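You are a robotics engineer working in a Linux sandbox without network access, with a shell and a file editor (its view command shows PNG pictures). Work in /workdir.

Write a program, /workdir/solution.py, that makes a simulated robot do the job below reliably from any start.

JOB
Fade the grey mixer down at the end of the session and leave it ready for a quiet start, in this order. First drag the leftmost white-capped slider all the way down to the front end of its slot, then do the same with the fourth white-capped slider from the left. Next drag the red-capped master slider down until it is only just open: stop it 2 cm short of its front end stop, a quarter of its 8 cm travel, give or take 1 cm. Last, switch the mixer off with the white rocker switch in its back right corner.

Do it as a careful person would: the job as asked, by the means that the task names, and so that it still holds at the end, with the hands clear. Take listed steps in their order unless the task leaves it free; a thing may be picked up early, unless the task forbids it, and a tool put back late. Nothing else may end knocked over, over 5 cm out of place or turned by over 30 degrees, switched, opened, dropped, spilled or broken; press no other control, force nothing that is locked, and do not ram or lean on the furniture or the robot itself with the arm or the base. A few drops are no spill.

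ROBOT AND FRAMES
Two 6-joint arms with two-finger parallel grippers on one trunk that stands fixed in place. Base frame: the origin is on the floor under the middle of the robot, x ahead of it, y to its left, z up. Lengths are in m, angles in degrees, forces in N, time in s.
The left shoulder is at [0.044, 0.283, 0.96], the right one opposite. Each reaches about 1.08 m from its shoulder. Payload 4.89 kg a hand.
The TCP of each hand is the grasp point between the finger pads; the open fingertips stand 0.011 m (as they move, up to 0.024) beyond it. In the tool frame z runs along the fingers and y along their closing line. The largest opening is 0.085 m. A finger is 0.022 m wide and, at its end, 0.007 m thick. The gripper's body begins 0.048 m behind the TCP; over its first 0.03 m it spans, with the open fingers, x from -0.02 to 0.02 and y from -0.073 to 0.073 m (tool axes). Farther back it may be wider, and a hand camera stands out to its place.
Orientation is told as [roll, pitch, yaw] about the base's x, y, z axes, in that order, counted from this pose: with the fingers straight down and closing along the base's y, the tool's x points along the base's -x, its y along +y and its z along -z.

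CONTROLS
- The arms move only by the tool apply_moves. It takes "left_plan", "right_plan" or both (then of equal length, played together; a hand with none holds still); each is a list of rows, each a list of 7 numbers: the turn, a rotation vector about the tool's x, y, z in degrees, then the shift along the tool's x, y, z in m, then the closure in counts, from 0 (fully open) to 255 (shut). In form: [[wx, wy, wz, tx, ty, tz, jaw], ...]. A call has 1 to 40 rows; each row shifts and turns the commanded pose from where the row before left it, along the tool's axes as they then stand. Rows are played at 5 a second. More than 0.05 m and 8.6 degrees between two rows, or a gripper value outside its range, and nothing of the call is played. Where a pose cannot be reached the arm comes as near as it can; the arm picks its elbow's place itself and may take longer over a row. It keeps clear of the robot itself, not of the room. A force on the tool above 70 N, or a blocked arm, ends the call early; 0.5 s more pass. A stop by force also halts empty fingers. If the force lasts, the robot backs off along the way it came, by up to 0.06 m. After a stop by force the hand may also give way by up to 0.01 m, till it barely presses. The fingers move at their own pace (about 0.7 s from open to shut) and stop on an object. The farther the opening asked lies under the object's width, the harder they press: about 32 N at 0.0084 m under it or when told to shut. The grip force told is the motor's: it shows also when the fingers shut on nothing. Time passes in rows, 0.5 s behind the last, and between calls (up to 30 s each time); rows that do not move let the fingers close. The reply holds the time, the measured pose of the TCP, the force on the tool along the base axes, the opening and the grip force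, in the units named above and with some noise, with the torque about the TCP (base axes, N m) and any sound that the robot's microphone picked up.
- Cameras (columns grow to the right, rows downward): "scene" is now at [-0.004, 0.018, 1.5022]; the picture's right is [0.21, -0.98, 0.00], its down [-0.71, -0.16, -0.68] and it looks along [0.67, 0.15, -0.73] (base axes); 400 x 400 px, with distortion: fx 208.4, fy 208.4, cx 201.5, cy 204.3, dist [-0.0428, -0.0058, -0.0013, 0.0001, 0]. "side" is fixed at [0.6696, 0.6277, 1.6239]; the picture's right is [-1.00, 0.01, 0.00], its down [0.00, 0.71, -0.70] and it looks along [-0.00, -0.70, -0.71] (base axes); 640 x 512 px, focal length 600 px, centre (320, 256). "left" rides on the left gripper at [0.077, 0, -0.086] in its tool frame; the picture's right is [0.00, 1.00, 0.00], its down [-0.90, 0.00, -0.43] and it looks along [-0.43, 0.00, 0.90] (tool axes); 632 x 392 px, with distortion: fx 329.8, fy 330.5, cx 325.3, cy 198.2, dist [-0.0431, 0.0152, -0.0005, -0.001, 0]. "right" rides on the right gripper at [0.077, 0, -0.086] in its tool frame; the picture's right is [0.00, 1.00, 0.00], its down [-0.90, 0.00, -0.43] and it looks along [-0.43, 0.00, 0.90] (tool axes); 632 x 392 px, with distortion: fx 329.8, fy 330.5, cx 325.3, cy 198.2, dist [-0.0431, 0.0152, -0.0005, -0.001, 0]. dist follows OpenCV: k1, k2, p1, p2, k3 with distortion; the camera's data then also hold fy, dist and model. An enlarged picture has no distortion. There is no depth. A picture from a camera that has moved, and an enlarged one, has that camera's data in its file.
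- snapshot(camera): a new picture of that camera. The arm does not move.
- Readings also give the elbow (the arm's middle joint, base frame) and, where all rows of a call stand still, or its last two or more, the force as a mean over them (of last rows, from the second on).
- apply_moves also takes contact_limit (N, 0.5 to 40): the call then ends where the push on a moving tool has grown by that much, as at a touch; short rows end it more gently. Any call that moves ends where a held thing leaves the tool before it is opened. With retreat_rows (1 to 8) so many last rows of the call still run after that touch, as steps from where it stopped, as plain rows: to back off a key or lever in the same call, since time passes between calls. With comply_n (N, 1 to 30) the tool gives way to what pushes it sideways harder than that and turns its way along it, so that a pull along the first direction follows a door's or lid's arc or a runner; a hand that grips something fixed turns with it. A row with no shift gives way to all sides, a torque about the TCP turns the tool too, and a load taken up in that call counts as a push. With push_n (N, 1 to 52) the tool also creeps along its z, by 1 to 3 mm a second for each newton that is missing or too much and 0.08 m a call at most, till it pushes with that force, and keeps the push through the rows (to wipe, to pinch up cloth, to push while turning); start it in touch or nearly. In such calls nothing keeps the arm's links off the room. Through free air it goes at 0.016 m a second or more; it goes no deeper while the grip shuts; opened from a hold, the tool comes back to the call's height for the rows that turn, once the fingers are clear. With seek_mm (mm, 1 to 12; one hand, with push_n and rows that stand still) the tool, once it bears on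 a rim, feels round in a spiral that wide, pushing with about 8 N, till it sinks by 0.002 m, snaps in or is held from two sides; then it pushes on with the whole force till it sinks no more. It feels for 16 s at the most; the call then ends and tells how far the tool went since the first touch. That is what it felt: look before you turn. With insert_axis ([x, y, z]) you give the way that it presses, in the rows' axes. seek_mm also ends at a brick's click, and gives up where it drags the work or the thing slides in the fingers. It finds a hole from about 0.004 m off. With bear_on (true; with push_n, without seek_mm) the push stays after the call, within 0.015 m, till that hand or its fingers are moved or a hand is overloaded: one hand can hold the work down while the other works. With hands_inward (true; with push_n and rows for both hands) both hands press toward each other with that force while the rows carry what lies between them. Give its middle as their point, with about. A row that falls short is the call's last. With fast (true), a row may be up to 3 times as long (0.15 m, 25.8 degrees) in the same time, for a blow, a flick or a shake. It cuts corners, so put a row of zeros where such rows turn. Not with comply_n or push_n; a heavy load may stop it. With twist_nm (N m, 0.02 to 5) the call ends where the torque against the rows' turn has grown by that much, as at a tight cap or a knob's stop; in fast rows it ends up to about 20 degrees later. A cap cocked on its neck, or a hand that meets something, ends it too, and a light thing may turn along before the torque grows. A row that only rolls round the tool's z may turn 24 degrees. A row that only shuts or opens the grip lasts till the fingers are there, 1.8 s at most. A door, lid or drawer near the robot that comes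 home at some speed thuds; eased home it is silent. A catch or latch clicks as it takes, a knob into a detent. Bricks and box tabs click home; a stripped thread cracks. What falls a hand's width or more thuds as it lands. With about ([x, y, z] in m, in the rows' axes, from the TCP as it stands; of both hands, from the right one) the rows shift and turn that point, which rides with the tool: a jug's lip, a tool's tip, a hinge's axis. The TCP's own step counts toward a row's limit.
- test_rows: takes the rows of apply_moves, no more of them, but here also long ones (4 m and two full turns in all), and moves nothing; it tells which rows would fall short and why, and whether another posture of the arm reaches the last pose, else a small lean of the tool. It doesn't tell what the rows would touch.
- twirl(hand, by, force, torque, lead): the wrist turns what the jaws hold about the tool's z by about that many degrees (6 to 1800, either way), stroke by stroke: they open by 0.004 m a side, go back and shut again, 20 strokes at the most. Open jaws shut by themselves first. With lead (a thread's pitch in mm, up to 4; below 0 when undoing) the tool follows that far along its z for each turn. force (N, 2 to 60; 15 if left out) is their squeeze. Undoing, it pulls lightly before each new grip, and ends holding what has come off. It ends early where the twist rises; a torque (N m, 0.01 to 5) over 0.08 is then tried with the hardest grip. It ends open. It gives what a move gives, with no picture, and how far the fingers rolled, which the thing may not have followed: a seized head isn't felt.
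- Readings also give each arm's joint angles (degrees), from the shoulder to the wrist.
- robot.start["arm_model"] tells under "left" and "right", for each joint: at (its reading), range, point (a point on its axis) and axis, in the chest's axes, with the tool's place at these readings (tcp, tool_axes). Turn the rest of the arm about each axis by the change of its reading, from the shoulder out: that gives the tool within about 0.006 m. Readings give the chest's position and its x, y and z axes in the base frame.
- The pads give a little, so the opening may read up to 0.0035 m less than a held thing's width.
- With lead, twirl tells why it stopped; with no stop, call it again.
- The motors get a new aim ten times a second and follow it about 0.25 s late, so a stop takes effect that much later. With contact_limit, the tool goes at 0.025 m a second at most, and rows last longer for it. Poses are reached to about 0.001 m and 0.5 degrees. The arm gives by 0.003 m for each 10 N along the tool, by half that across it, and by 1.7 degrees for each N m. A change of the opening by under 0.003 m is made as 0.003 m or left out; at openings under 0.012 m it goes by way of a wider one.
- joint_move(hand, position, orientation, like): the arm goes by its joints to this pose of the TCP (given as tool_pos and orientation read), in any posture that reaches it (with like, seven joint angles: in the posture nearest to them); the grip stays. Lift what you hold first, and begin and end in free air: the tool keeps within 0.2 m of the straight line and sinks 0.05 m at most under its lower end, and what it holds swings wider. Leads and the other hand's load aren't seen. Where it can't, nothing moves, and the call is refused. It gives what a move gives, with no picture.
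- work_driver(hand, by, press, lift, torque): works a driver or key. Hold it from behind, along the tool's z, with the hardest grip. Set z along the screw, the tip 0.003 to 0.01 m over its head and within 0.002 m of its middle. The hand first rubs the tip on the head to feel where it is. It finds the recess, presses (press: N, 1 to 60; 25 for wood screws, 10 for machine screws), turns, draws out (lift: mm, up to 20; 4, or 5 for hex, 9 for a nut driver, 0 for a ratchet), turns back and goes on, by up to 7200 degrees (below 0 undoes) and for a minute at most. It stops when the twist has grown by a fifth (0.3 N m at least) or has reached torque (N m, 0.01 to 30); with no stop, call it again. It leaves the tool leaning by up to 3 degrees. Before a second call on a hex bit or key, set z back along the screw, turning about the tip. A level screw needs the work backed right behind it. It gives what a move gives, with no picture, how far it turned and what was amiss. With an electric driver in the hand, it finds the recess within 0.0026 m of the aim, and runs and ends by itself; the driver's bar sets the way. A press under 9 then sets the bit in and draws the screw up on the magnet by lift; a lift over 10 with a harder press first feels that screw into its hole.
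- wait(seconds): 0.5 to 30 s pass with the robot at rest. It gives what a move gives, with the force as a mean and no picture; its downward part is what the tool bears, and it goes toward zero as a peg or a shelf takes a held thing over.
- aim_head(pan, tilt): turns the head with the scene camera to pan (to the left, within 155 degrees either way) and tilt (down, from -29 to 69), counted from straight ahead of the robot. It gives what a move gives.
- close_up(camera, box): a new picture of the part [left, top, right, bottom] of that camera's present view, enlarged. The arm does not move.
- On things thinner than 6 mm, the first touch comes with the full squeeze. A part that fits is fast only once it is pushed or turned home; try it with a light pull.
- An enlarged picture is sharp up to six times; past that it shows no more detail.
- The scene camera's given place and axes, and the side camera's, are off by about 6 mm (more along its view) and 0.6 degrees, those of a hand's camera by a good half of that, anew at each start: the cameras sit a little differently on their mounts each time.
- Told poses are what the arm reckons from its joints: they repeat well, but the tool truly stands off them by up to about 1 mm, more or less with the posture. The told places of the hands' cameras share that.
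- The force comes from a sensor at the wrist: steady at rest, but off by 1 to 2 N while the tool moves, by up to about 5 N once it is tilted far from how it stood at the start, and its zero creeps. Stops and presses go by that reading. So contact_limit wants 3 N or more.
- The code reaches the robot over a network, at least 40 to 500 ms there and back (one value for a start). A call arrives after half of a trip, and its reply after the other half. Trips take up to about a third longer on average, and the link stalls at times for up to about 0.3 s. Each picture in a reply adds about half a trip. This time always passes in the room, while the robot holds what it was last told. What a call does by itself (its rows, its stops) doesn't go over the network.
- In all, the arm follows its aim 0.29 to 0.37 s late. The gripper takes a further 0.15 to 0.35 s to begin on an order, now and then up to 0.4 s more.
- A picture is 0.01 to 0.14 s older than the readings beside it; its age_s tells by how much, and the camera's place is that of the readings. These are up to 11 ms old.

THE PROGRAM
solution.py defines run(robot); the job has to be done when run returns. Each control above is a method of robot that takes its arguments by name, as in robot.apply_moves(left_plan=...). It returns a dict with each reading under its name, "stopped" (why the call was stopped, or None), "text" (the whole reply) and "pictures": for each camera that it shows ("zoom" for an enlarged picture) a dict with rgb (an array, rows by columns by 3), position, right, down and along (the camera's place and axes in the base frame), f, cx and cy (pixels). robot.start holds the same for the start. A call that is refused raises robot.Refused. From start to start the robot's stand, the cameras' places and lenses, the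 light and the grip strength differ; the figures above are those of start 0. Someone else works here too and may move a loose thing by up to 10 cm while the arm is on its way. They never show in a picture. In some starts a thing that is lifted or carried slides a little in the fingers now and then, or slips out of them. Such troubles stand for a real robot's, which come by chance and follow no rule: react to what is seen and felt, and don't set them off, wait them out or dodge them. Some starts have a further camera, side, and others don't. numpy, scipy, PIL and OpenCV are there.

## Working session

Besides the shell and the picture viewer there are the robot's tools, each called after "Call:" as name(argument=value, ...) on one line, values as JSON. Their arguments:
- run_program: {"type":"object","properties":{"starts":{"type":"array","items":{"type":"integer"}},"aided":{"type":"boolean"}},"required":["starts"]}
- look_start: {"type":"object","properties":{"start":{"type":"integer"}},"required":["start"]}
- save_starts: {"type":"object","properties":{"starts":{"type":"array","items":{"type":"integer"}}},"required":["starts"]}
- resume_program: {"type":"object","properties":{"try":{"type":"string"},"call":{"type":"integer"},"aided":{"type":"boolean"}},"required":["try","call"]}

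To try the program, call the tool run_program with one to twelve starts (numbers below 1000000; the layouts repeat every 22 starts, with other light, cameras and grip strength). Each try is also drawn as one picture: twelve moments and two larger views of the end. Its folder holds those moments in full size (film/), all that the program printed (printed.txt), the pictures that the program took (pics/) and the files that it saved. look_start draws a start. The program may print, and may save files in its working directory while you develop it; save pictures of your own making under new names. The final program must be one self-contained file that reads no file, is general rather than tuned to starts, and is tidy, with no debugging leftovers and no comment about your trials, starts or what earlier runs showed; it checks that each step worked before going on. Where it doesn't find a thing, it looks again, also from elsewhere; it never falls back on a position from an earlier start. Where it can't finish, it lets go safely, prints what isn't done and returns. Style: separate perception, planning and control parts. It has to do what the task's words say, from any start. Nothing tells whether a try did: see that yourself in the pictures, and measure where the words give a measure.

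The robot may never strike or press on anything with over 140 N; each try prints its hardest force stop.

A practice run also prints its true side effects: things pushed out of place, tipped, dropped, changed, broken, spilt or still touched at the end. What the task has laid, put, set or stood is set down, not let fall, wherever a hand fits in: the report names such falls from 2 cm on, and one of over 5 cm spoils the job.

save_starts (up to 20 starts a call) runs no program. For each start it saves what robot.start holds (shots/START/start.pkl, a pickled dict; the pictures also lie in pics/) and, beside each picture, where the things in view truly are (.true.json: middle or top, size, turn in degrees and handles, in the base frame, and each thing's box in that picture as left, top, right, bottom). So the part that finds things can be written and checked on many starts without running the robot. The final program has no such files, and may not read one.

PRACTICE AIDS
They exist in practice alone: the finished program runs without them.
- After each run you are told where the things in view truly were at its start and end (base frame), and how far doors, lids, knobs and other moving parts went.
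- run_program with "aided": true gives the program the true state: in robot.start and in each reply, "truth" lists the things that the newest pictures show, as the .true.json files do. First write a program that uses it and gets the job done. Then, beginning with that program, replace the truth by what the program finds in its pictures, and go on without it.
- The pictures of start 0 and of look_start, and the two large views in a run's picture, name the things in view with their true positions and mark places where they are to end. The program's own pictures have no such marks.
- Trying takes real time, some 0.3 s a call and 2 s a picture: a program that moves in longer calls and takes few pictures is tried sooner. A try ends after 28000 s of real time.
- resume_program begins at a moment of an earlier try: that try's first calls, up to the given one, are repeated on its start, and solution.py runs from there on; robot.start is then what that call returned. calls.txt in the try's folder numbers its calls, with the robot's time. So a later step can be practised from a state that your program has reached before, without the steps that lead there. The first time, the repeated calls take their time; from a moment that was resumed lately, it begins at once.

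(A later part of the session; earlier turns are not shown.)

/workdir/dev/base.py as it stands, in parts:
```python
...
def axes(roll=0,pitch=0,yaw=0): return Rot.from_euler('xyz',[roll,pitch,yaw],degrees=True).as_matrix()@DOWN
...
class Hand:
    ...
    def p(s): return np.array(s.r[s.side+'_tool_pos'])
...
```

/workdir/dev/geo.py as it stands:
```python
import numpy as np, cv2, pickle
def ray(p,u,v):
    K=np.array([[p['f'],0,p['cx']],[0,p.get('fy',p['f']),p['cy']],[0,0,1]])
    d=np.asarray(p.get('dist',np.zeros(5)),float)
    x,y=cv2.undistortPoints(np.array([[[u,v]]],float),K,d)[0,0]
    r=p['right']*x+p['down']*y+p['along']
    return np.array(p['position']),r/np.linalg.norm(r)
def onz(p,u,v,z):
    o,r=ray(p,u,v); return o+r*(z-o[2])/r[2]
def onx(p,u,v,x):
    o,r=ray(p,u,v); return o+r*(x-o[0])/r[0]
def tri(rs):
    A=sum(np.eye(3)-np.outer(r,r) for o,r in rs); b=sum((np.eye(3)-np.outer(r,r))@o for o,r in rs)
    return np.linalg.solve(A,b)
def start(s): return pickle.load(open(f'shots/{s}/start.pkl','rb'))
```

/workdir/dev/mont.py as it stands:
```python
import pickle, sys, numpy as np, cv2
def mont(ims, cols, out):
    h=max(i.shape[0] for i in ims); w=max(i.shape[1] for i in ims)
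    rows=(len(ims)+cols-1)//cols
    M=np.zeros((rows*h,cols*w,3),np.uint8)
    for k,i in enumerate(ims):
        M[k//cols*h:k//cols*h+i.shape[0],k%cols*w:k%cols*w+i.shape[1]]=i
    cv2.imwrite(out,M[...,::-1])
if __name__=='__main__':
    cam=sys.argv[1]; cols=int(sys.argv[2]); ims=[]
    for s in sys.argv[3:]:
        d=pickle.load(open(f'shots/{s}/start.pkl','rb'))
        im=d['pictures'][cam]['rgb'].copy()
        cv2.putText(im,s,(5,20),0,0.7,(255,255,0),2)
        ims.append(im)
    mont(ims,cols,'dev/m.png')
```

View /workdir/dev/m.png

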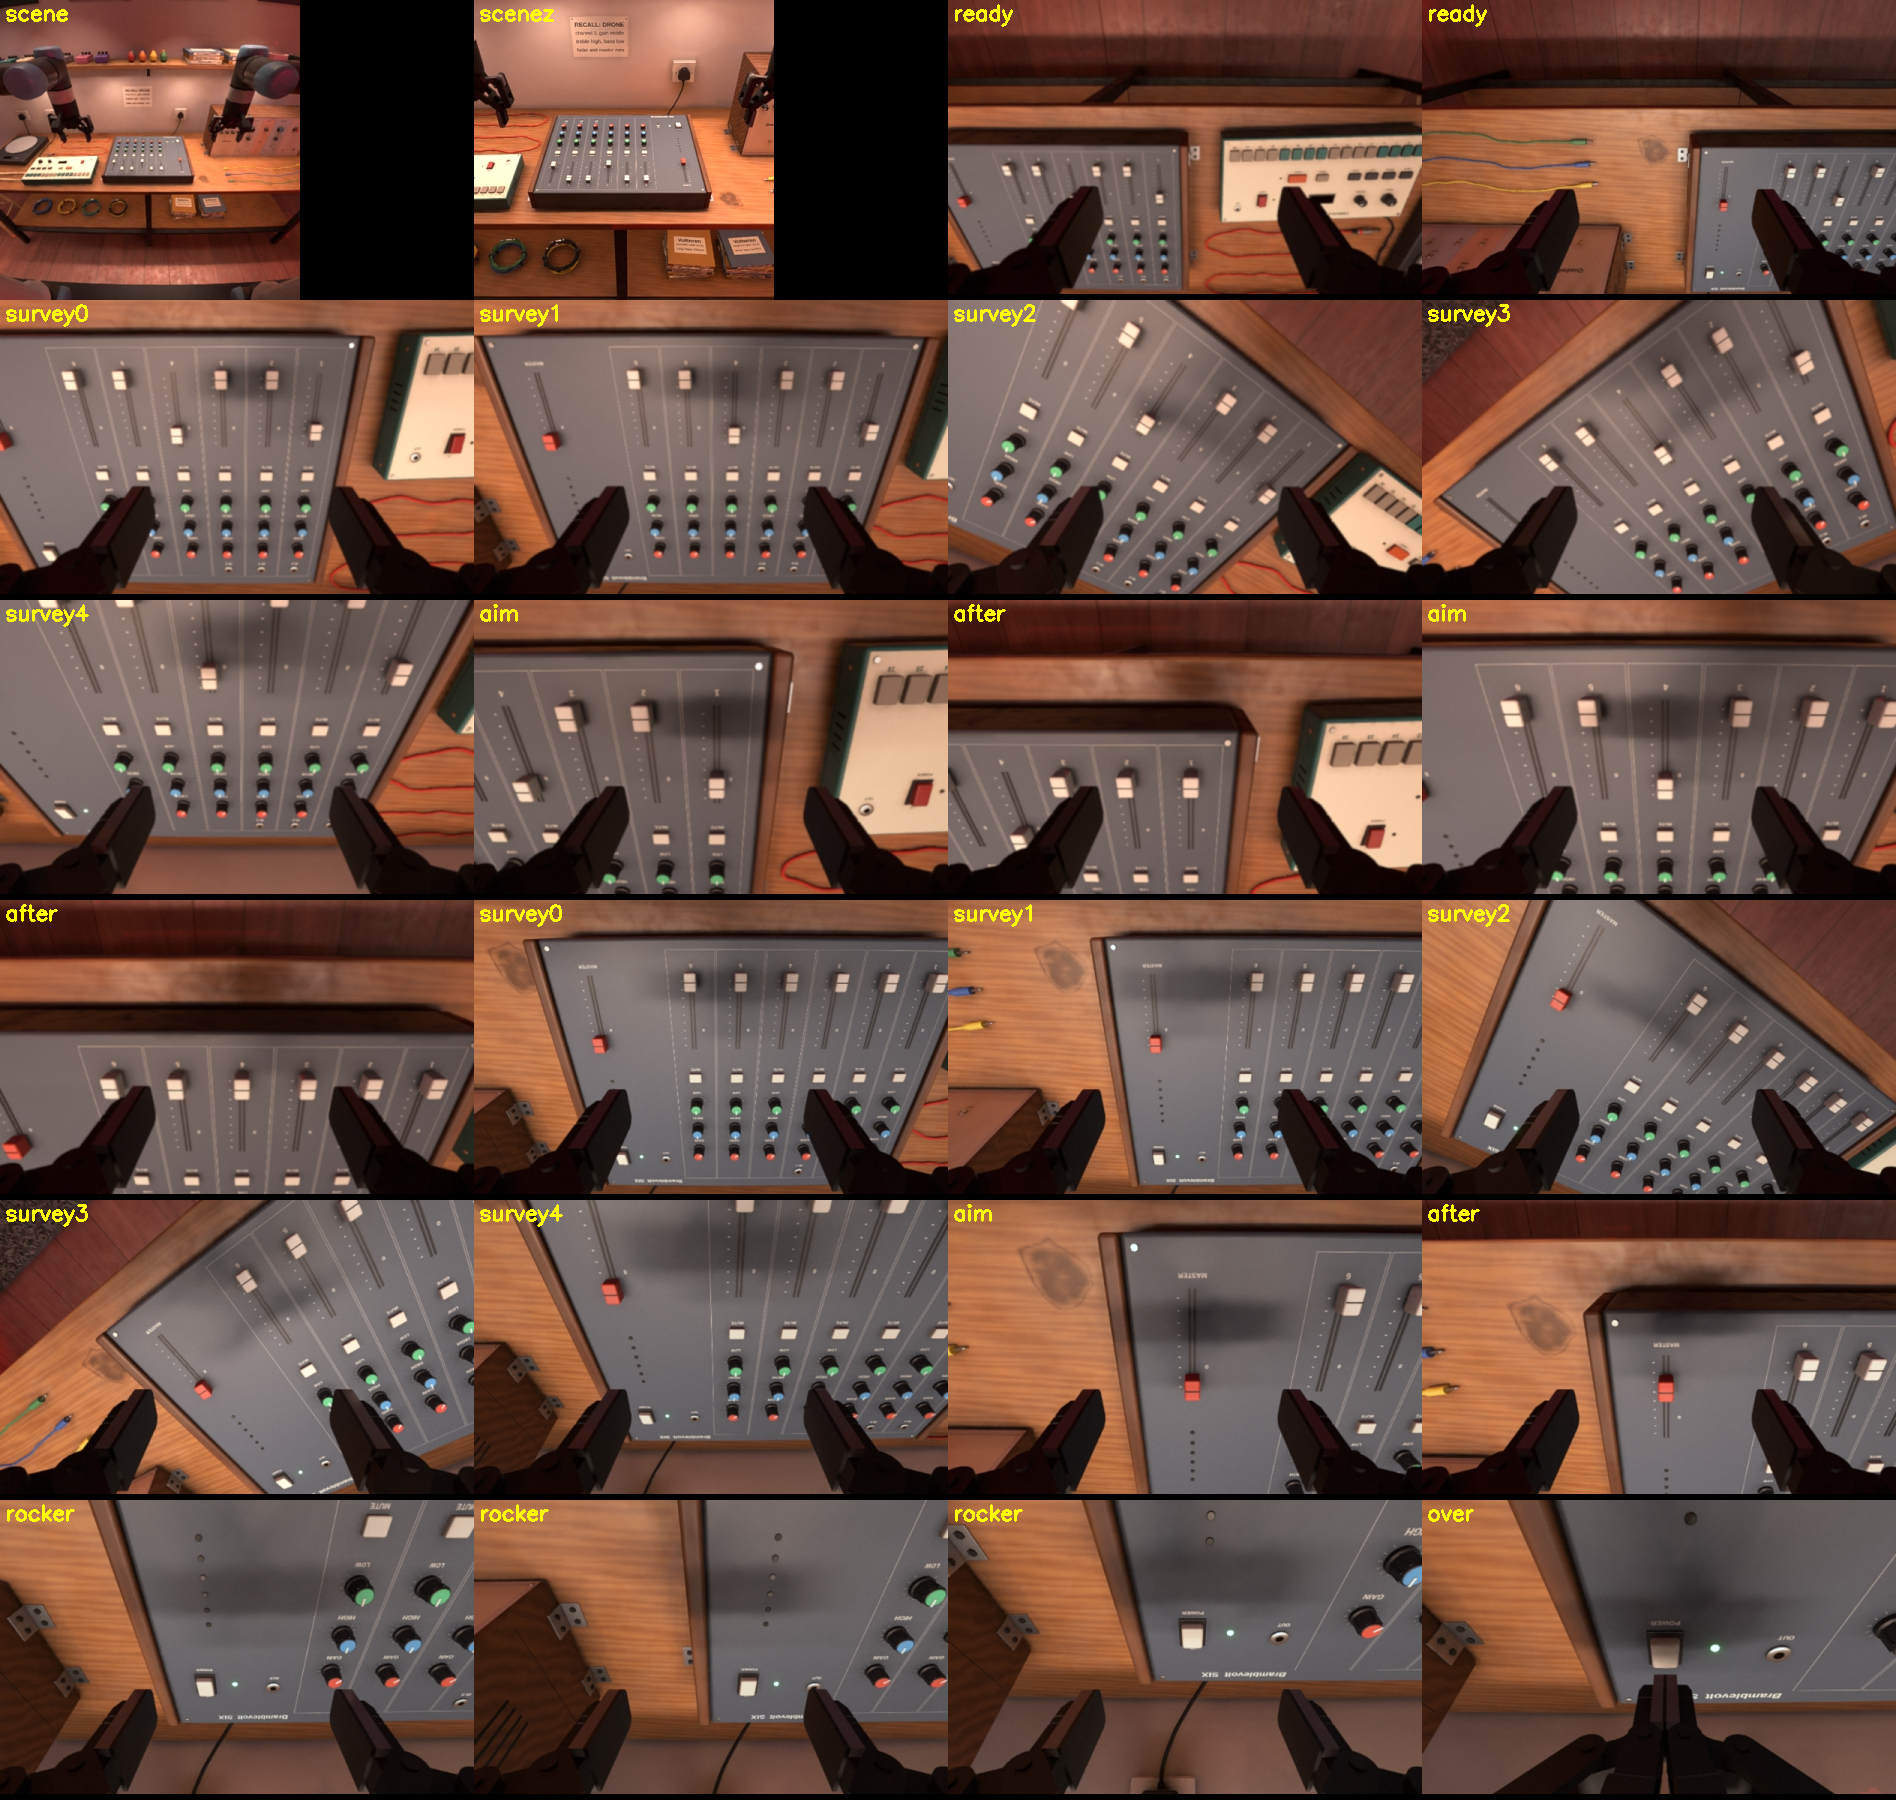

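Call:
save_starts(starts=[40,41,42,43,44,45,46,47,48,49,50,51,52,53,54,55,56,57,58,59])

```text
shots/40: start.pkl, pics/000_scene.true.json, pics/000_right.true.json, pics/000_left.true.json, pics/000_side.true.json
shots/41: start.pkl, pics/000_scene.true.json, pics/000_right.true.json, pics/000_left.true.json, pics/000_side.true.json
shots/42: start.pkl, pics/000_scene.true.json, pics/000_right.true.json, pics/000_left.true.json, pics/000_side.true.json
shots/43: start.pkl, pics/000_scene.true.json, pics/000_right.true.json, pics/000_left.true.json, pics/000_side.true.json
shots/44: start.pkl, pics/000_scene.true.json, pics/000_right.true.json, pics/000_left.true.json, pics/000_side.true.json
shots/45: start.pkl, pics/000_scene.true.json, pics/000_right.true.json, pics/000_left.true.json, pics/000_side.true.json
shots/46: start.pkl, pics/000_scene.true.json, pics/000_right.true.json, pics/000_left.true.json, pics/000_side.true.json
shots/47: start.pkl, pics/000_scene.true.json, pics/000_right.true.json, pics/000_left.true.json, pics/000_side.true.json
shots/48: start.pkl, pics/000_scene.true.json, pics/000_right.true.json, pics/000_left.true.json, pics/000_side.true.json
shots/49: start.pkl, pics/000_scene.true.json, pics/000_right.true.json, pics/000_left.true.json, pics/000_side.true.json
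shots/50: start.pkl, pics/000_scene.true.json, pics/000_right.true.json, pics/000_left.true.json, pics/000_side.true.json
shots/51: start.pkl, pics/000_scene.true.json, pics/000_right.true.json, pics/000_left.true.json, pics/000_side.true.json
shots/52: start.pkl, pics/000_scene.true.json, pics/000_right.true.json, pics/000_left.true.json, pics/000_side.true.json
shots/53: start.pkl, pics/000_scene.true.json, pics/000_right.true.json, pics/000_left.true.json, pics/000_side.true.json
shots/54: start.pkl, pics/000_scene.true.json, pics/000_right.true.json, pics/000_left.true.json, pics/000_side.true.json
shots/55: start.pkl, pics/000_scene.true.json, pics/000_right.true.json, pics/000_left.true.json, pics/000_side.true.json
shots/56: start.pkl, pics/000_scene.true.json, pics/000_right.true.json, pics/000_left.true.json, pics/000_side.true.json
shots/57: start.pkl, pics/000_scene.true.json, pics/000_right.true.json, pics/000_left.true.json, pics/000_side.true.json
shots/58: start.pkl, pics/000_scene.true.json, pics/000_right.true.json, pics/000_left.true.json, pics/000_side.true.json
shots/59: start.pkl, pics/000_scene.true.json, pics/000_right.true.json, pics/000_left.true.json, pics/000_side.true.json
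```

```bash
cd /workdir; cat > dev/col.py <<'E'
import sys; sys.path.insert(0,'dev')
from geo import *
from mont import mont
import json,glob
np.set_printoptions(precision=2,suppress=True,linewidth=150)
def c1y(s):
    for f in glob.glob(f'shots/{s}/pics/*.true.json'):
        for t in json.load(open(f))['things']:
            if t['name']=='mixer channel one fader': return t['centre'][1]
def proj(p,P):
    P=np.atleast_2d(P)-p['position']; Q=P@np.array([p['right'],p['down'],p['along']]).T
    K=np.array([[p['f'],0,p['cx']],[0,p.get('fy',p['f']),p['cy']],[0,0,1]])
    return cv2.projectPoints(Q,np.zeros(3),np.zeros(3),K,np.asarray(p.get('dist',np.zeros(5)),float))[0][:,0]
if __name__=='__main__':
    rows=[];ims=[]
    for s in range(60):
        d=start(s); y=c1y(s); p=d['pictures']['scene']; im=cv2.blur(p['rgb'],(3,3)).astype(float)
        pts=np.array([[.8,y-.33,.87],[.68,y-.52,.82],[1.19,y-.25,.95],[.7,y+.2,.85]])
        uv=proj(p,pts).round().astype(int)
        c=im[uv[:,1],uv[:,0]]
        rows.append(np.r_[c[0],np.log(c[:,2]/c[:,0])])
        ch=np.log((im[...,2]+10)/(im[...,0]+10))
        ims.append(np.dstack([np.clip((ch+1)*200,0,255).astype(np.uint8)]*3))
    rows=np.array(rows); print(rows.min(0),rows.mean(0),rows.max(0),sep='\n'); print(np.argsort(rows[:,1])[[0,1,2,-3,-2,-1]],np.argsort(rows[:,3])[[0,1,2,-3,-2,-1]])
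    k=list(np.argsort(rows[:,1])[[0,-1]])+list(np.argsort(rows[:,3])[[0,-1]])
    mont([start(i)['pictures']['scene']['rgb'] for i in k]+[ims[i] for i in k],4,'dev/m.png')
E
python3 dev/col.py
```

```text
[87.   81.   79.   -0.26 -1.14 -0.72 -0.47]
[118.87 108.77 104.05  -0.13  -1.    -0.61  -0.25]
[166.   145.   140.     0.02  -0.79  -0.47  -0.02]
[14 12 45 20 17 11] [13 38  9 15 23 21]
```

View /workdir/dev/m.png

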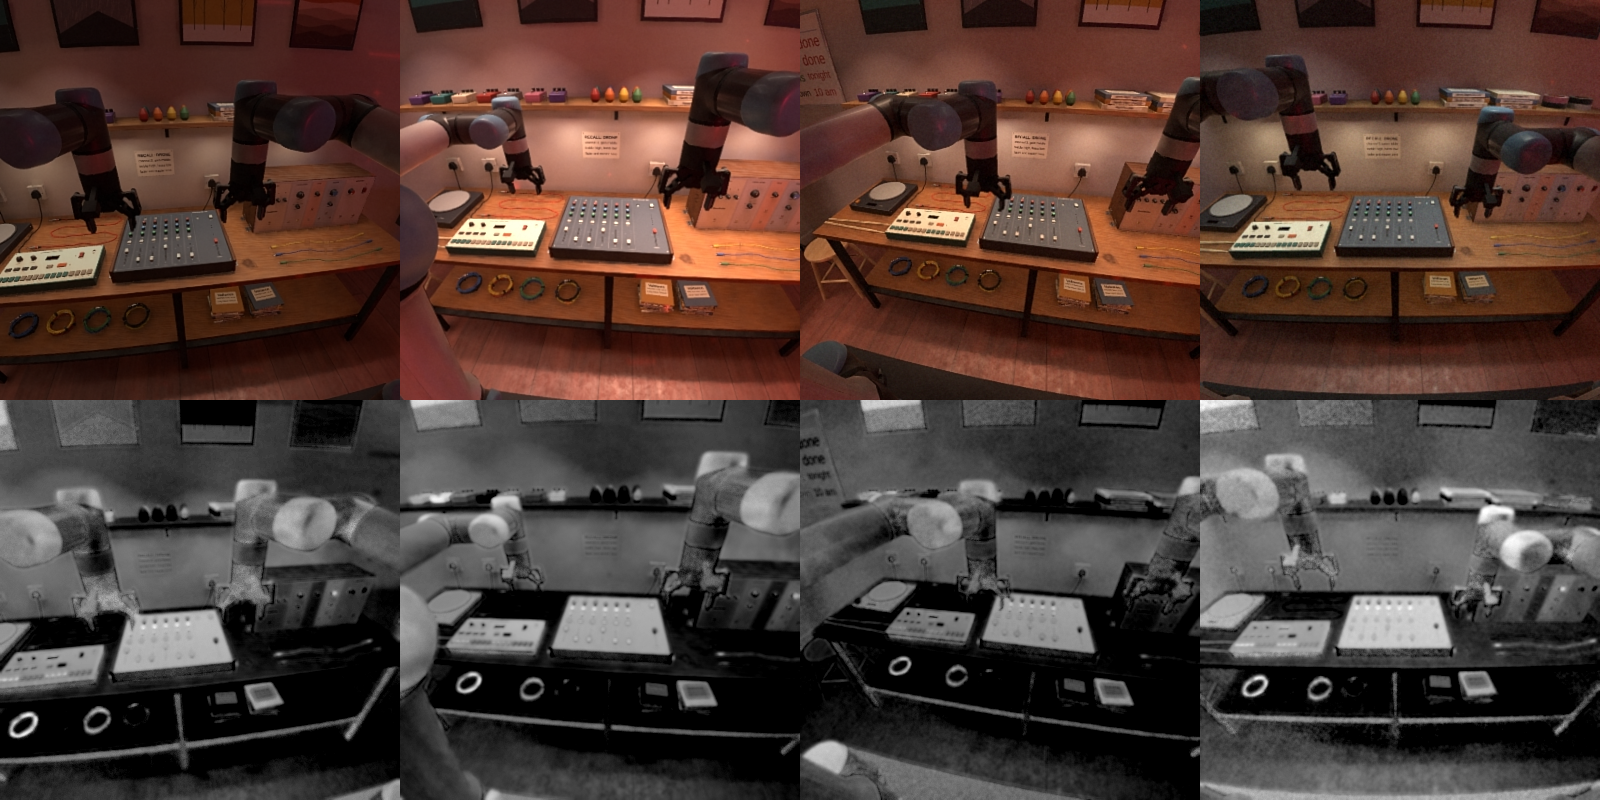

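```bash
cd /workdir; mkdir -p src; cat > src/0_head.py <<'E'
"""Fade a mixer down: sliders one and four to their front stops, the master to 2 cm, power off.

Perception finds the grey panel with the head camera, then triangulates its controls from
several views of a hand camera, which also tells how that camera sits on its mount.
Planning names the controls and lays out the poses. Control pinches and drags the caps and
presses the rocker by feel. Every step is checked in a new picture before the next begins.

Lengths are in metres in the base frame, angles in degrees, forces in newtons.
"""
from dataclasses import dataclass

import cv2
import numpy as np
from scipy.optimize import least_squares
from scipy.spatial.transform import Rotation

# The job.
CHANNELS_TO_CLOSE = (1, 4)      # counted from the left
MASTER_OPENING = 0.020
TRAVEL = 0.080

# The make of the mixer's controls.
CHANNEL_COUNT = 6
CAP_WIDTH = 0.013
CAP_LENGTH = 0.018
CAP_HEIGHT = 0.015
ROCKER_HEIGHT = 0.007
SLOT_OVERRUN = 0.005            # the slot runs this far past the middle of a cap at its stop

# The hand.
FULL_OPENING = 0.085
FINGERTIP = 0.024               # how far the nearly shut fingers reach past the TCP
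FINGER_HALF_WIDTH = 0.011
FINGERS_DOWN = np.diag([-1.0, 1.0, -1.0])

UP = np.array([0.0, 0.0, 1.0])


class StepFailed(Exception):
    """A step could not be done, or could not be confirmed."""


def unit(vector):
    return vector / np.linalg.norm(vector)


def tool_axes(roll=0.0, pitch=0.0, yaw=0.0):
    """The tool's axes, as columns, for an orientation as the robot tells it."""
    return Rotation.from_euler("xyz", [roll, pitch, yaw], degrees=True).as_matrix() @ FINGERS_DOWN


E
cat > src/1_perc.py <<'E'
# ======================================================================================
# Perception
# ======================================================================================

class View:
    """A picture with its camera. `mount` is a turn and a shift in the camera's own axes."""

    def __init__(self, picture, mount=np.zeros(6)):
        self.picture = picture
        self.rgb = picture["rgb"]
        told = np.column_stack([picture["right"], picture["down"], picture["along"]])
        self.axes = told @ Rotation.from_rotvec(mount[:3]).as_matrix()
        self.position = np.asarray(picture["position"]) + told @ mount[3:]
        self.lens = np.array([[picture["f"], 0.0, picture["cx"]],
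                              [0.0, picture.get("fy", picture["f"]), picture["cy"]],
                              [0.0, 0.0, 1.0]])
        self.distortion = np.asarray(picture.get("dist", np.zeros(5)), float)

    def project(self, points):
        """Pixels of the points; those far outside the field of view get a place off the picture."""
        local = (np.asarray(points) - self.position) @ self.axes
        depth = np.maximum(local[..., 2], 1e-6)
        x, y = local[..., 0] / depth, local[..., 1] / depth
        r2 = np.minimum(x * x + y * y, 3.0)
        k1, k2, p1, p2, k3 = self.distortion
        radial = 1 + r2 * (k1 + r2 * (k2 + r2 * k3))
        x, y = np.clip(x, -3, 3), np.clip(y, -3, 3)
        bent = np.stack([x * radial + 2 * p1 * x * y + p2 * (r2 + 2 * x * x),
                         y * radial + 2 * p2 * x * y + p1 * (r2 + 2 * y * y)], axis=-1)
        return bent * np.diag(self.lens)[:2] + self.lens[:2, 2]

    def rays(self, pixels):
        pixels = np.asarray(pixels, float).reshape(-1, 1, 2)
        flat = cv2.undistortPoints(pixels, self.lens, self.distortion).reshape(-1, 2)
        return np.column_stack([flat, np.ones(len(flat))]) @ self.axes.T

    def on_level(self, pixels, height):
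        """Where the rays through the pixels meet the level plane at that height."""
        rays = self.rays(pixels)
        return self.position + rays * ((height - self.position[2]) / rays[:, 2:])

    def sample(self, points):
        """The colours seen at a grid of points, and which of the points lie in the picture."""
        pixels = self.project(points).astype(np.float32)
        rows, columns = self.rgb.shape[:2]
        inside = np.all((pixels >= 1) & (pixels <= [columns - 2, rows - 2]), axis=-1)
        colours = cv2.remap(self.rgb.astype(np.float32), pixels, None, cv2.INTER_LINEAR,
                            borderMode=cv2.BORDER_REPLICATE)
        return colours, inside


@dataclass
class Area:
    """A level rectangle. `back` points away from the robot, `left` to its left."""
    middle: np.ndarray
    back: np.ndarray
    depth: float
    width: float

    @property
    def left(self):
        return np.cross(UP, self.back)

    @property
    def yaw(self):
        return np.degrees(np.arctan2(self.back[1], self.back[0]))

    def point(self, back=0.0, left=0.0, up=0.0):
        return self.middle + back * self.back + left * self.left + up * UP

    def coordinates(self, point):
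        """How far the point lies behind and to the left of the middle."""
        return (point - self.middle) @ self.back, (point - self.middle) @ self.left

    def grid(self, step):
        """Points that cover the area: rows run to the back, columns to the left."""
        back = np.arange(-self.depth / 2, self.depth / 2, step)[:, None, None]
        left = np.arange(-self.width / 2, self.width / 2, step)[None, :, None]
        return self.middle + back * self.back + left * self.left

    def around(self, middle, depth, width):
        return Area(np.asarray(middle), self.back, depth, width)


def enclosing_area(points):
    """The smallest rectangle round points that lie on one level."""
    corners = cv2.boxPoints(cv2.minAreaRect(points[:, :2].astype(np.float32))).astype(float)
    sides = sorted([corners[1] - corners[0], corners[2] - corners[1]],
                   key=lambda side: abs(side[1]) / (np.linalg.norm(side) + 1e-9))
    depth, width = (np.linalg.norm(side) for side in sides)
    back = np.append(sides[0] * np.copysign(1 / (depth + 1e-9), sides[0][0]), 0.0)
    return Area(np.append(corners.mean(axis=0), points[0, 2]), back, depth, width)


def coolness(colours):
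    """High on the grey panel and low on wood, however bright the light is."""
    return np.log((colours[..., 2] + 10.0) / (colours[..., 0] + 10.0))


def find_panel_outline(view):
    """Pixels round the grey, rectangular patch that bears the most bright controls, or None."""
    smooth = cv2.medianBlur(view.rgb, 5).astype(np.float32)
    cool, brightness = coolness(smooth), smooth[..., 1]
    surround = cv2.medianBlur(view.rgb[..., 1], 15).astype(np.float32)
    spots = (view.rgb[..., 1] > 1.3 * surround + 5).astype(np.uint8)
    spot_middles = cv2.connectedComponentsWithStats(spots)[3][1:]
    lit = brightness > 0.35 * np.percentile(brightness, 95)
    best, best_score = None, 0.0
    for level in np.arange(-0.7, 0.3, 0.05):
        mask = ((cool > level) & lit).astype(np.uint8)
        mask = cv2.morphologyEx(mask, cv2.MORPH_OPEN, np.ones((3, 3), np.uint8))
        for contour in cv2.findContours(mask, cv2.RETR_EXTERNAL, cv2.CHAIN_APPROX_NONE)[0]:
            outline = contour[:, 0]
            if cv2.contourArea(contour) < 500 or view.rays(outline)[:, 2].max() > -0.1:
                continue
            flat = view.on_level(outline, view.position[2] - 1.0)
            area = enclosing_area(flat)
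            fill = cv2.contourArea(flat[:, :2].astype(np.float32)) / (area.depth * area.width)
            count = sum(cv2.pointPolygonTest(contour, tuple(spot), True) > 2 for spot in spot_middles)
            if fill > 0.75 and count >= CHANNEL_COUNT + 2 and 0.8 < area.width / area.depth < 2.0:
                score = fill ** 4 * min(count, 2 * CHANNEL_COUNT)
                if score > best_score:
                    best, best_score = outline, score
    return best


def place_panel(view, outline, other_views):
    """The panel at the height where the other views agree best with this one, or None."""
    def agreement(area):
        grid = area.around(area.middle, 1.2 * area.depth, 1.2 * area.width).grid(area.width / 80)
        reference = view.sample(grid)[0]
        scores = []
        for other in other_views:
            colours, inside = other.sample(grid)
            usable = inside & (colours.max(axis=-1) > 0.3 * np.percentile(other.rgb.max(axis=-1), 90))
            if usable.mean() > 0.15:
                scores.append(np.corrcoef(coolness(reference)[usable], coolness(colours)[usable])[0, 1])
        return np.nan_to_num(np.mean(scores)) if scores else 0.0

    top = min(other.position[2] for other in other_views) - 0.15
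    areas = [enclosing_area(view.on_level(outline, height)) for height in np.arange(0.5, top, 0.005)]
    scores = [agreement(area) for area in areas]
    return areas[int(np.argmax(scores))] if max(scores) > 0.5 else None


E
cat > dev/t_coarse.py <<'E'
import sys; sys.path.insert(0,'dev')
from geo import start
from col import c1y
import time
exec(open('src/0_head.py').read()+open('src/1_perc.py').read())
np.set_printoptions(precision=3,suppress=True)
E=[]
for s in range(60):
    P=start(s)['pictures']; v=View(P['scene']); t=time.time()
    o=find_panel_outline(v)
    if o is None: print(s,'none'); continue
    a=place_panel(v,o,[View(P['left']),View(P['right'])])
    if a is None: print(s,'no height'); continue
    E.append([s,*(a.middle-[0,c1y(s),0]),a.depth,a.width,a.yaw,time.time()-t])
E=np.array(E); print(E.mean(0),E.std(0),E.min(0),E.max(0),sep='\n')
print(E[np.argsort(-abs(E[:,3]-.87))[:4]]); print(E[np.argsort(-abs(E[:,6]))[:4]])
E
python3 dev/t_coarse.py
```

```text
[29.5    0.824 -0.198  0.879  0.396  0.472  0.072  2.277]
[17.318  0.012  0.007  0.011  0.008  0.009  0.467  0.11 ]
[ 0.     0.793 -0.218  0.85   0.378  0.447 -0.88   1.995]
[59.     0.858 -0.18   0.91   0.415  0.497  1.45   2.586]
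[[29.     0.808 -0.2    0.91   0.397  0.461 -0.061  2.252]
 [18.     0.794 -0.214  0.91   0.378  0.448 -0.107  2.372]
 [50.     0.793 -0.189  0.9    0.378  0.447  0.003  2.302]
 [10.     0.815 -0.201  0.895  0.381  0.465  0.618  2.211]]
[[16.     0.842 -0.188  0.865  0.399  0.478  1.45   2.26 ]
 [57.     0.837 -0.197  0.88   0.398  0.47   1.06   2.269]
 [54.     0.83  -0.183  0.865  0.397  0.479  1.028  2.282]
 [43.     0.819 -0.19   0.865  0.383  0.474 -0.88   2.453]]
```

```bash
cd /workdir; cat > src/2_perc.py <<'E'
@dataclass
class Mark:
    """The top face of a cap, key or rocker in one view."""
    pixel: np.ndarray
    point: np.ndarray
    length: float
    width: float
    red: bool


def find_marks(view, area):
    """The white and red faces that stand out from the grey panel, measured on the area's level."""
    step = 0.0005
    grid = area.grid(step)
    colours, inside = view.sample(grid)
    coarse = cv2.resize(colours, None, fx=0.25, fy=0.25, interpolation=cv2.INTER_AREA)
    ground = cv2.resize(cv2.medianBlur(coarse.astype(np.uint8), 19), colours.shape[1::-1]).astype(np.float32)
    contrast = (cv2.GaussianBlur(colours, (0, 0), 1.0) + 4) / (ground + 4)
    count, labels = cv2.connectedComponents(solid_faces((contrast[..., 0] > 1.3) & inside))
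    marks = []
    for label in range(1, count):
        blob = labels == label
        window = tuple(slice(max(at.min() - 10, 0), at.max() + 11) for at in np.nonzero(blob))
        blob = blob[window]
        if blob.size > 100 * 100 or not inside[window].all():
            continue
        tint = np.median(contrast[window][blob], axis=0)
        red = tint[1] < 0.6 * tint[0]
        level = contrast[window][..., 0 if red else 1]
        top = np.percentile(level[blob], 80)
        face = solid_faces((level > 1 + (0.7 if red else 0.55) * (top - 1)) & blob) > 0
        if top < 1.3 or not face.any():
            continue
        length, width = step * face.any(axis=1).sum(), step * face.any(axis=0).sum()
        on_grey = np.median(coolness(ground[window])) > -0.55
        if on_grey and 0.008 < length < 0.032 and 0.008 < width < 0.020 \
                and face.sum() * step ** 2 > 0.75 * length * width:
            point = grid[window][face].mean(axis=0)
            marks.append(Mark(view.project(point), point, length, width, red))
    return marks


def solid_faces(mask):
    """Drops lettering and thin lines from a top view, and joins the two halves of each cap."""
    mask = cv2.morphologyEx(mask.astype(np.uint8), cv2.MORPH_OPEN, np.ones((5, 7), np.uint8))
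    mask = cv2.morphologyEx(mask, cv2.MORPH_CLOSE, np.ones((9, 1), np.uint8))
    return cv2.morphologyEx(mask, cv2.MORPH_OPEN, np.ones((11, 11), np.uint8))


def group_marks(marks_by_view):
    """Tracks, one for each thing: dicts from a view's number to its mark there."""
    tracks = []
    for number, marks in enumerate(marks_by_view):
        for mark in marks:
            for track in tracks:
                first = next(iter(track.values()))
                if number not in track and first.red == mark.red \
                        and np.linalg.norm(first.point - mark.point) < 0.022:
                    track[number] = mark
                    break
            else:
                tracks.append({number: mark})
    return [track for track in tracks if len(track) >= 2]


def triangulate(views, track):
    """The point that lies nearest to the rays through a track's marks."""
    matrix, target = np.zeros((3, 3)), np.zeros(3)
    for number, mark in track.items():
        ray = unit(views[number].rays(mark.pixel)[0])
        across = np.eye(3) - np.outer(ray, ray)
        matrix += across
        target += across @ views[number].position
    return np.linalg.solve(matrix, target)


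def fit_mount(pictures, tracks):
    """The correction of a hand camera's mount that makes its views of the tracks agree."""
    spread = np.array([0.005] * 3 + [0.003] * 3)

    def misfit(scaled):
        views = [View(picture, scaled * spread) for picture in pictures]
        errors = [scaled]
        for track in tracks:
            point = triangulate(views, track)
            errors += [(views[n].project(point) - mark.pixel) / 0.6 for n, mark in track.items()]
        return np.concatenate(errors)

    return least_squares(misfit, np.zeros(6), loss="soft_l1", diff_step=1e-3).x * spread


E
cat > dev/t_fine.py <<'E'
import sys; sys.path.insert(0,'dev')
import time,pickle,glob
from mont import mont
exec(open('src/0_head.py').read()+open('src/1_perc.py').read()+open('src/2_perc.py').read())
np.set_printoptions(precision=1,suppress=True,linewidth=150)
for f in sys.argv[1:]:
    o=pickle.load(open(f,'rb')); c1=o[0][1]
    G=lambda n,s:[x[2] for x in o[1:] if x[0].startswith(n) and x[1]==s]
    v=View(G('scene','scene')[0]); ol=find_panel_outline(v)
    a=place_panel(v,ol,[View(G('ready','left')[0]),View(G('ready','right')[0])]); print(a.middle*1000,a.yaw)
    for side in ('left','right'):
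        pics=G('survey',side); mount=np.zeros(6); z=a.middle[2]+.01
        for it in range(2):
            t=time.time()
            ar=enclosing_area(v.on_level(ol,z)); ar=ar.around(ar.middle,ar.depth+.05,ar.width+.05)
            views=[View(p,mount) for p in pics]
            M=[find_marks(w,ar) for w in views]; T=group_marks(M)
            mount=fit_mount(pics,[t for t in T if not next(iter(t.values())).red]); views=[View(p,mount) for p in pics]
            P=np.array([triangulate(views,t) for t in T]); z=np.median(P[:,2])
            print(side,[len(m) for m in M],mount*1000,time.time()-t)
        for t,p in sorted(zip(T,P),key=lambda q:(round(q[1][0]*10),q[1][1])):
            print('   ',(p-[0,c1[1],0])*1000,len(t),np.median([[m.length,m.width] for m in t.values()],0)*1000,'red'*int(next(iter(t.values())).red),np.array([np.linalg.norm(views[n].project(p)-m.pixel) for n,m in t.items()]))
E
python3 dev/t_fine.py runs/005_start1/log.pkl runs/005_start11/log.pkl
```

```text
[839.6 -15.7 860. ] 0.04893028365320634
left [17, 18, 16, 17, 13] [-5.7 -1.  -0.2 -1.3  0.2 -4.7] 1.0551187992095947
left [19, 19, 16, 17, 13] [-6.3 -0.6  0.3 -1.5  0.  -4.5] 0.9032268524169922
    [ 675.  -275.9  883.2] 3 [18.5 12. ]  [0.  0.1 0. ]
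    [ 675.  -220.5  883.6] 4 [18.3 11.5]  [0.2 0.3 0.2 0.2]
    [ 739.9 -165.4  883.8] 5 [18.5 12. ]  [0.1 0.2 0.1 0.1 0.3]
    [ 675.  -110.4  883.4] 4 [18.5 11.8]  [0.2 0.1 0.1 0.3]
    [674.9 -55.7 884.1] 4 [18.5 11.5]  [0.1 0.2 0.1 0.2]
    [734.5  -0.9 884.2] 5 [18.5 11.5]  [0.1 0.1 0.2 0.2 0.2]
    [ 801.4 -275.1  874.7] 5 [11.5 14. ]  [0.2 0.2 0.1 0.1 0.2]
    [ 801.5 -220.2  874.6] 5 [11.5 14. ]  [0.2 0.2 0.1 0.  0.1]
    [ 801.8 -165.5  874.1] 5 [11.5 14.5]  [0.2 0.1 0.1 0.1 0. ]
    [ 801.6 -110.5  874.2] 5 [11.5 14.5]  [0.2 0.1 0.2 0.1 0. ]
    [801.2 -55.8 874.9] 5 [11.5 14.5]  [0.1 0.1 0.1 0.1 0.1]
    [801.5  -0.7 874.4] 5 [11.5 14. ]  [0.1 0.2 0.2 0.2 0.2]
    [ 938.5 -276.4  883.4] 2 [ 9.8 10. ] red [0.1 0.1]
    [ 931.  -219.8  889.3] 5 [10. 10.] red [1.3 0.5 0.3 0.8 0.6]
    [ 934.  -165.3  887.1] 4 [10. 10.] red [0.1 0.1 0.1 0.1]
    [ 933.9 -110.5  887.2] 4 [10.  10.2] red [0.1 0.1 0.1 0.1]
    [933.9 -55.6 887.2] 5 [10. 10.] red [0.1 0.1 0.1 0.1 0.2]
    [932.3  -1.2 888.5] 2 [10.  10.2] red [0.  0.1]
    [1014.2 -447.9  835.8] 2 [17.2 16. ]  [1.7 1.8]
right [16, 15, 14, 9, 10] [ 1.8  1.7  5.4  0.5 -1.5 -0.1] 0.9255273342132568
right [16, 15, 16, 9, 10] [ 1.6  2.1  4.9  0.4 -1.5 -0.1] 0.8315284252166748
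    [ 675.5 -274.7  884.5] 4 [18.5 11.5]  [0.2 0.1 0.1 0.1]
    [ 675.5 -219.7  884.6] 4 [18.3 11.5]  [0.1 0.4 0.2 0.3]
    [ 675.7 -164.5  884.2] 3 [18.5 12. ]  [0.1 0.1 0.1]
    [ 675.8 -109.4  884. ] 3 [18.5 12. ]  [0.1 0.1 0.1]
    [675.8 -54.5 884.2] 2 [18.8 12. ]  [0.1 0.1]
    [ 750.1 -389.9  884.6] 5 [18.  10.5] red [0.1 0.1 0.1 0.1 0. ]
    [ 802.4 -275.   875. ] 5 [11.5 14.5]  [0.1 0.2 0.1 0.  0.2]
    [ 802.5 -219.9  874.9] 5 [11.5 14.5]  [0.1 0.1 0.1 0.1 0. ]
    [ 802.7 -165.   874.9] 5 [11.  14.5]  [0.1 0.1 0.1 0.  0.1]
    [ 802.7 -110.   874.9] 5 [11.5 14.5]  [0.1 0.1 0.1 0.1 0.1]
    [802.8 -54.7 874.6] 3 [11.5 14.5]  [0.1 0.  0.1]
    [ 935.4 -275.2  887.6] 4 [10.  10.2] red [0.1 0.1 0.3 0.1]
    [ 935.4 -220.3  887.6] 5 [ 9.5 10. ] red [0.1 0.1 0.3 0.3 0.2]
    [ 936.1 -164.9  886.9] 2 [ 9.8 10.2] red [0. 0.]
    [934.4 -56.4 888.5] 2 [ 9.8 10.2] red [0.1 0.1]
    [934.6  -1.5 888.2] 2 [ 9.8 10. ] red [0.2 0.2]
    [ 958.9 -401.   874.5] 4 [20.8 14.5]  [0.6 0.3 0.2 0.8]
[829.1  18.1 875. ] -0.0873167892192606
left [18, 18, 16, 17, 13] [-4.4  1.6 -2.2  1.2  2.9  2.6] 0.9644854068756104
left [19, 19, 15, 17, 13] [-4.8  2.  -2.3  1.1  2.6  2.8] 0.8611938953399658
    [ 674.6 -275.   883.7] 3 [19.  11.5]  [0.  0.2 0.2]
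    [ 674.8 -219.7  884.4] 4 [18.5 11.2]  [0.2 0.3 0.1 0.2]
    [ 739.7 -164.8  884.3] 5 [18.5 12. ]  [0.2 0.1 0.2 0.1 0.3]
    [ 674.9 -109.6  884.2] 4 [18.5 11.2]  [0.3 0.1 0.  0.2]
    [674.8 -55.  885.5] 4 [18.3 11.5]  [0.3 0.1 0.  0.4]
    [734.6  -0.2 885.1] 5 [18.5 12. ]  [0.3 0.2 0.2 0.2 0.2]
    [ 801.4 -274.9  874.4] 5 [11.5 14.5]  [0.2 0.2 0.2 0.1 0.1]
    [ 801.5 -220.   874.5] 5 [11.5 14.5]  [0.1 0.1 0.1 0.2 0.1]
    [ 801.5 -164.9  874.7] 5 [11.  14.5]  [0.1 0.2 0.2 0.1 0.2]
    [ 801.8 -109.9  874.6] 5 [11.5 14.5]  [0.2 0.3 0.2 0.1 0.2]
    [801.7 -55.1 874.9] 5 [11.5 14.5]  [0.1 0.1 0.1 0.1 0.2]
    [801.7  -0.1 875.1] 5 [11.5 14.5]  [0.1 0.1 0.1 0.2 0.2]
    [ 936.8 -275.8  884.7] 2 [10.2 10. ] red [0.  0.1]
    [ 933.9 -220.   887.1] 5 [10.5 10. ] red [0.1 0.2 0.4 0.1 0.1]
    [ 934.9 -165.2  886.5] 4 [10.5  9.8] red [0.2 0.1 0.1 0. ]
    [ 934.5 -110.2  886.9] 4 [10.5 10. ] red [0.1 0.2 0.  0. ]
    [933.5 -55.6 887.8] 5 [10. 10.] red [0.2 0.3 0.1 0.5 0.3]
    [928.1  -2.1 892.7] 2 [10. 10.] red [0.1 0.1]
    [ 953.5 -399.6  876.1] 2 [21.5 16.2]  [0.1 0.2]
right [17, 15, 15, 9, 10] [ 0.  -5.2  2.1  1.3  1.1  2.6] 0.8515763282775879
right [16, 15, 15, 9, 10] [-0.  -5.   1.4  1.3  1.   2.8] 0.8045740127563477
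    [ 750.  -389.   885.2] 5 [18. 11.] red [0.3 0.1 0.2 0.3 0.1]
    [ 675.8 -274.3  885.2] 4 [18.3 11.5]  [0.4 0.2 0.2 0.2]
    [ 675.9 -219.6  885.6] 4 [18.5 11.5]  [0.2 0.2 0.2 0.3]
    [ 676.1 -164.2  884.8] 3 [18.5 12. ]  [0.1 0.2 0.1]
    [ 676.3 -108.8  884.2] 2 [18.5 12. ]  [0.1 0.1]
    [676.4 -54.1 884.7] 2 [19.  12.2]  [0. 0.]
    [ 802.  -274.7  876.2] 5 [11.5 14.5]  [0.1 0.2 0.2 0.2 0.1]
    [ 802.3 -219.9  876. ] 5 [11.5 14.5]  [0.1 0.2 0.2 0.1 0.1]
    [ 802.7 -164.8  875.6] 5 [11.5 14.5]  [0.2 0.1 0.  0.2 0.2]
    [ 802.8 -109.9  875.8] 5 [11.5 14.5]  [0.1 0.1 0.1 0.2 0.1]
    [803.2 -54.7 875.4] 3 [11.5 14.5]  [0.2 0.2 0.1]
    [ 935.6 -274.8  887.6] 4 [10.   9.8] red [0.2 0.2 0.2 0.1]
    [ 933.7 -220.6  889.2] 5 [10. 10.] red [0.5 0.1 0.1 1.  0.3]
    [ 940.4 -163.7  884. ] 2 [10. 10.] red [0. 0.]
    [934.7 -55.8 888.9] 2 [ 9.5 10.8] red [0. 0.]
    [ 953.1 -399.4  878.5] 4 [21.2 14.8]  [0.2 0.1 0.1 0.2]
```

```bash
cd /workdir; sed -i 's/, loss="soft_l1", diff_step=1e-3)/, loss="soft_l1")/' src/2_perc.py; cat > src/3_perc.py <<'E'
@dataclass
class Control:
    """A cap, key, knob or rocker: the middle and the size of its top face."""
    point: np.ndarray
    length: float
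    width: float
    red: bool

    @property
    def oblong(self):
        return self.length > 0.014 and self.length > 1.15 * self.width


def locate_controls(pictures, mount, area, calibrate=False):
    """The controls that two or more pictures show in the area, and the camera's mount."""
    tracks = group_marks([find_marks(View(picture, mount), area) for picture in pictures])
    white = [track for track in tracks if not any(mark.red for mark in track.values())]
    if calibrate and len(white) >= 4:
        mount = fit_mount(pictures, white)
    views = [View(picture, mount) for picture in pictures]
    controls = []
    for track in tracks:
        point, marks = triangulate(views, track), list(track.values())
        miss = np.median([np.linalg.norm(views[n].project(point) - mark.pixel) for n, mark in track.items()])
        if miss < 3.0:
            controls.append(Control(point, np.median([mark.length for mark in marks]),
                                    np.median([mark.width for mark in marks]), marks[0].red))
    return controls, mount


def find_cap(view, panel, near, red):
    """The middle of the top of the cap that rides in the same slot as the point `near`, or None."""
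    middle = np.append(near[:2], panel.middle[2] + CAP_HEIGHT)
    lane = panel.around(middle, 2 * TRAVEL + 0.06, 0.06)
    caps = [mark.point for mark in find_marks(view, lane)
            if mark.red == red and mark.length > 0.85 * CAP_LENGTH and mark.length > mark.width
            and abs(lane.coordinates(mark.point)[1]) < 0.008]
    return min(caps, key=lambda point: np.linalg.norm(point - middle), default=None)


def visible_slot_length(view, panel, cap):
    """How far the dark slot runs to the front from the cap's middle; None if none of it shows."""
    step, start, reach = 0.0005, CAP_LENGTH / 2 + 0.001, TRAVEL + 0.01
    middle = np.append(cap[:2], panel.middle[2]) - (start + reach / 2) * panel.back
    colours, inside = view.sample(panel.around(middle, reach, 0.015).grid(step))
    brightness = colours.mean(axis=-1)[::-1] + 2
    across = np.abs(np.arange(brightness.shape[1]) * step - 0.0075)
    darkness = 1 - brightness[:, across < 0.003].mean(axis=1) / np.median(brightness[:, across > 0.005], axis=1)
    evidence = np.cumsum(np.clip(darkness - 0.08, -0.08, 0.08))
    end = int(np.argmax(evidence))
    if evidence[end] < 0.4 or not inside[::-1][:end + 8].all():
        return None
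    return start + (end + 1) * step


def lamp_glow(view, panel, rocker):
    """How much brighter than the panel the brightest green spot beside the rocker is; None if unseen."""
    middle = np.append(rocker[:2], panel.middle[2]) + 0.028 * panel.left
    colours, inside = view.sample(panel.around(middle, 0.04, 0.028).grid(0.0005))
    if not inside.all():
        return None
    contrast = (cv2.GaussianBlur(colours, (0, 0), 1.5) + 4) / (np.median(colours, axis=(0, 1)) + 4)
    green = contrast[..., 1] > 0.98 * contrast[..., 0]
    return float(np.max(contrast[..., 1] * green))


E
cat > dev/t_close.py <<'E'
import sys; sys.path.insert(0,'dev')
import time,pickle,glob
from mont import mont
exec(''.join(open(f'src/{n}.py').read() for n in ['0_head','1_perc','2_perc','3_perc']))
np.set_printoptions(precision=1,suppress=True,linewidth=150)
ims=[]
for f in sys.argv[1:]:
    o=pickle.load(open(f,'rb')); c1=o[0][1]; Y=np.array([0,c1[1],0])
    G=lambda n,s:[x[2] for x in o[1:] if x[0].startswith(n) and x[1]==s]
    panel=Area(np.array([.835,c1[1]-.2,.87]),np.array([1.,0,0]),.39,.47)
    for side,caps in (('left',[(.735,0),(.74,-.165)]),('right',[(.75,-.39)])):
        C,mount=locate_controls(G('survey',side),np.zeros(6),panel.around(panel.point(up=.01),.44,.52),True)
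        for (x,y),a,b in zip(caps,G('aim',side),G('after',side)):
            near=np.array([x,c1[1]+y,.885])
            for p in (a,b):
                v=View(p,mount); c=find_cap(v,panel,near,side=='right'); L=visible_slot_length(v,panel,c)
                print(side,(c-Y)*1000,L and round((c[0]-L)*1000,1))
                ims.append(v.sample(panel.around(np.array([.71,near[1],.87]),.14,.05).grid(.0004))[0].astype(np.uint8)[::-1,::-1])
    ar=panel.around(np.array([.955,c1[1]-.4,.878]),.14,.14)
    R=G('rocker','right')
    for k in ([0,1],[0,1,2]):
        C,_=locate_controls([R[i] for i in k],mount,ar); print([((c.point-Y)*1000,c.length,c.width) for c in C])
    for p in R+G('off','right'):
        v=View(p,mount); print('  ',[((m.point-Y)*1000,m.length,m.width) for m in find_marks(v,ar)],lamp_glow(v,panel,ar.middle))
        ims.append(v.sample(ar.around(ar.middle+[0,.02,0],.1,.08).grid(.0004))[0].astype(np.uint8)[::-1,::-1])
mont(ims,10,'dev/m.png')
E
python3 dev/t_close.py runs/005_start1/log.pkl runs/005_start11/log.pkl
```

```text
left [733.8  -0.3 885. ] 668.3
left [673.5  -0.5 885. ] None
left [ 738.5 -165.5  885. ] 668.0
left [ 673.6 -165.3  885. ] None
right [ 750.3 -389.8  885. ] 669.3
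right [ 696.3 -390.1  885. ] 669.3
[(array([ 955.2, -400. ,  877.2]), np.float64(0.022), np.float64(0.015))]
[(array([ 955.2, -399.8,  877.3]), np.float64(0.022), np.float64(0.015))]
   [(array([ 954.2, -399.8,  878. ]), np.float64(0.022), np.float64(0.015))] 2.8830082416534424
   [(array([ 954.2, -400.1,  878. ]), np.float64(0.022), np.float64(0.015))] 2.8379738330841064
   [(array([ 954.7, -399.5,  878. ]), np.float64(0.022), np.float64(0.0145))] 2.9940080642700195
   [(array([ 954.8, -399.7,  878. ]), np.float64(0.028), np.float64(0.015))] 1.0609066486358643
left [734.5   0.2 885. ] 668.0
left [674.4   0.  885. ] None
left [ 739.5 -165.   885. ] 668.5
left [ 674.5 -165.   885. ] None
right [ 750.1 -389.4  885. ] 669.1
right [ 696.5 -389.3  885. ] 669.5
[(array([ 956.4, -399.5,  876.4]), np.float64(0.02175), np.float64(0.015))]
[(array([ 956.4, -399.5,  876.5]), np.float64(0.022), np.float64(0.015))]
   [(array([ 954.7, -399.2,  878. ]), np.float64(0.022), np.float64(0.015))] 2.4398791790008545
   [(array([ 954.5, -399.8,  878. ]), np.float64(0.021500000000000002), np.float64(0.015))] 2.4501466751098633
   [(array([ 954.6, -399.4,  878. ]), np.float64(0.022), np.float64(0.015))] 2.4954259395599365
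   [(array([ 954.4, -399.3,  878. ]), np.float64(0.028), np.float64(0.015))] 1.0622808933258057
```

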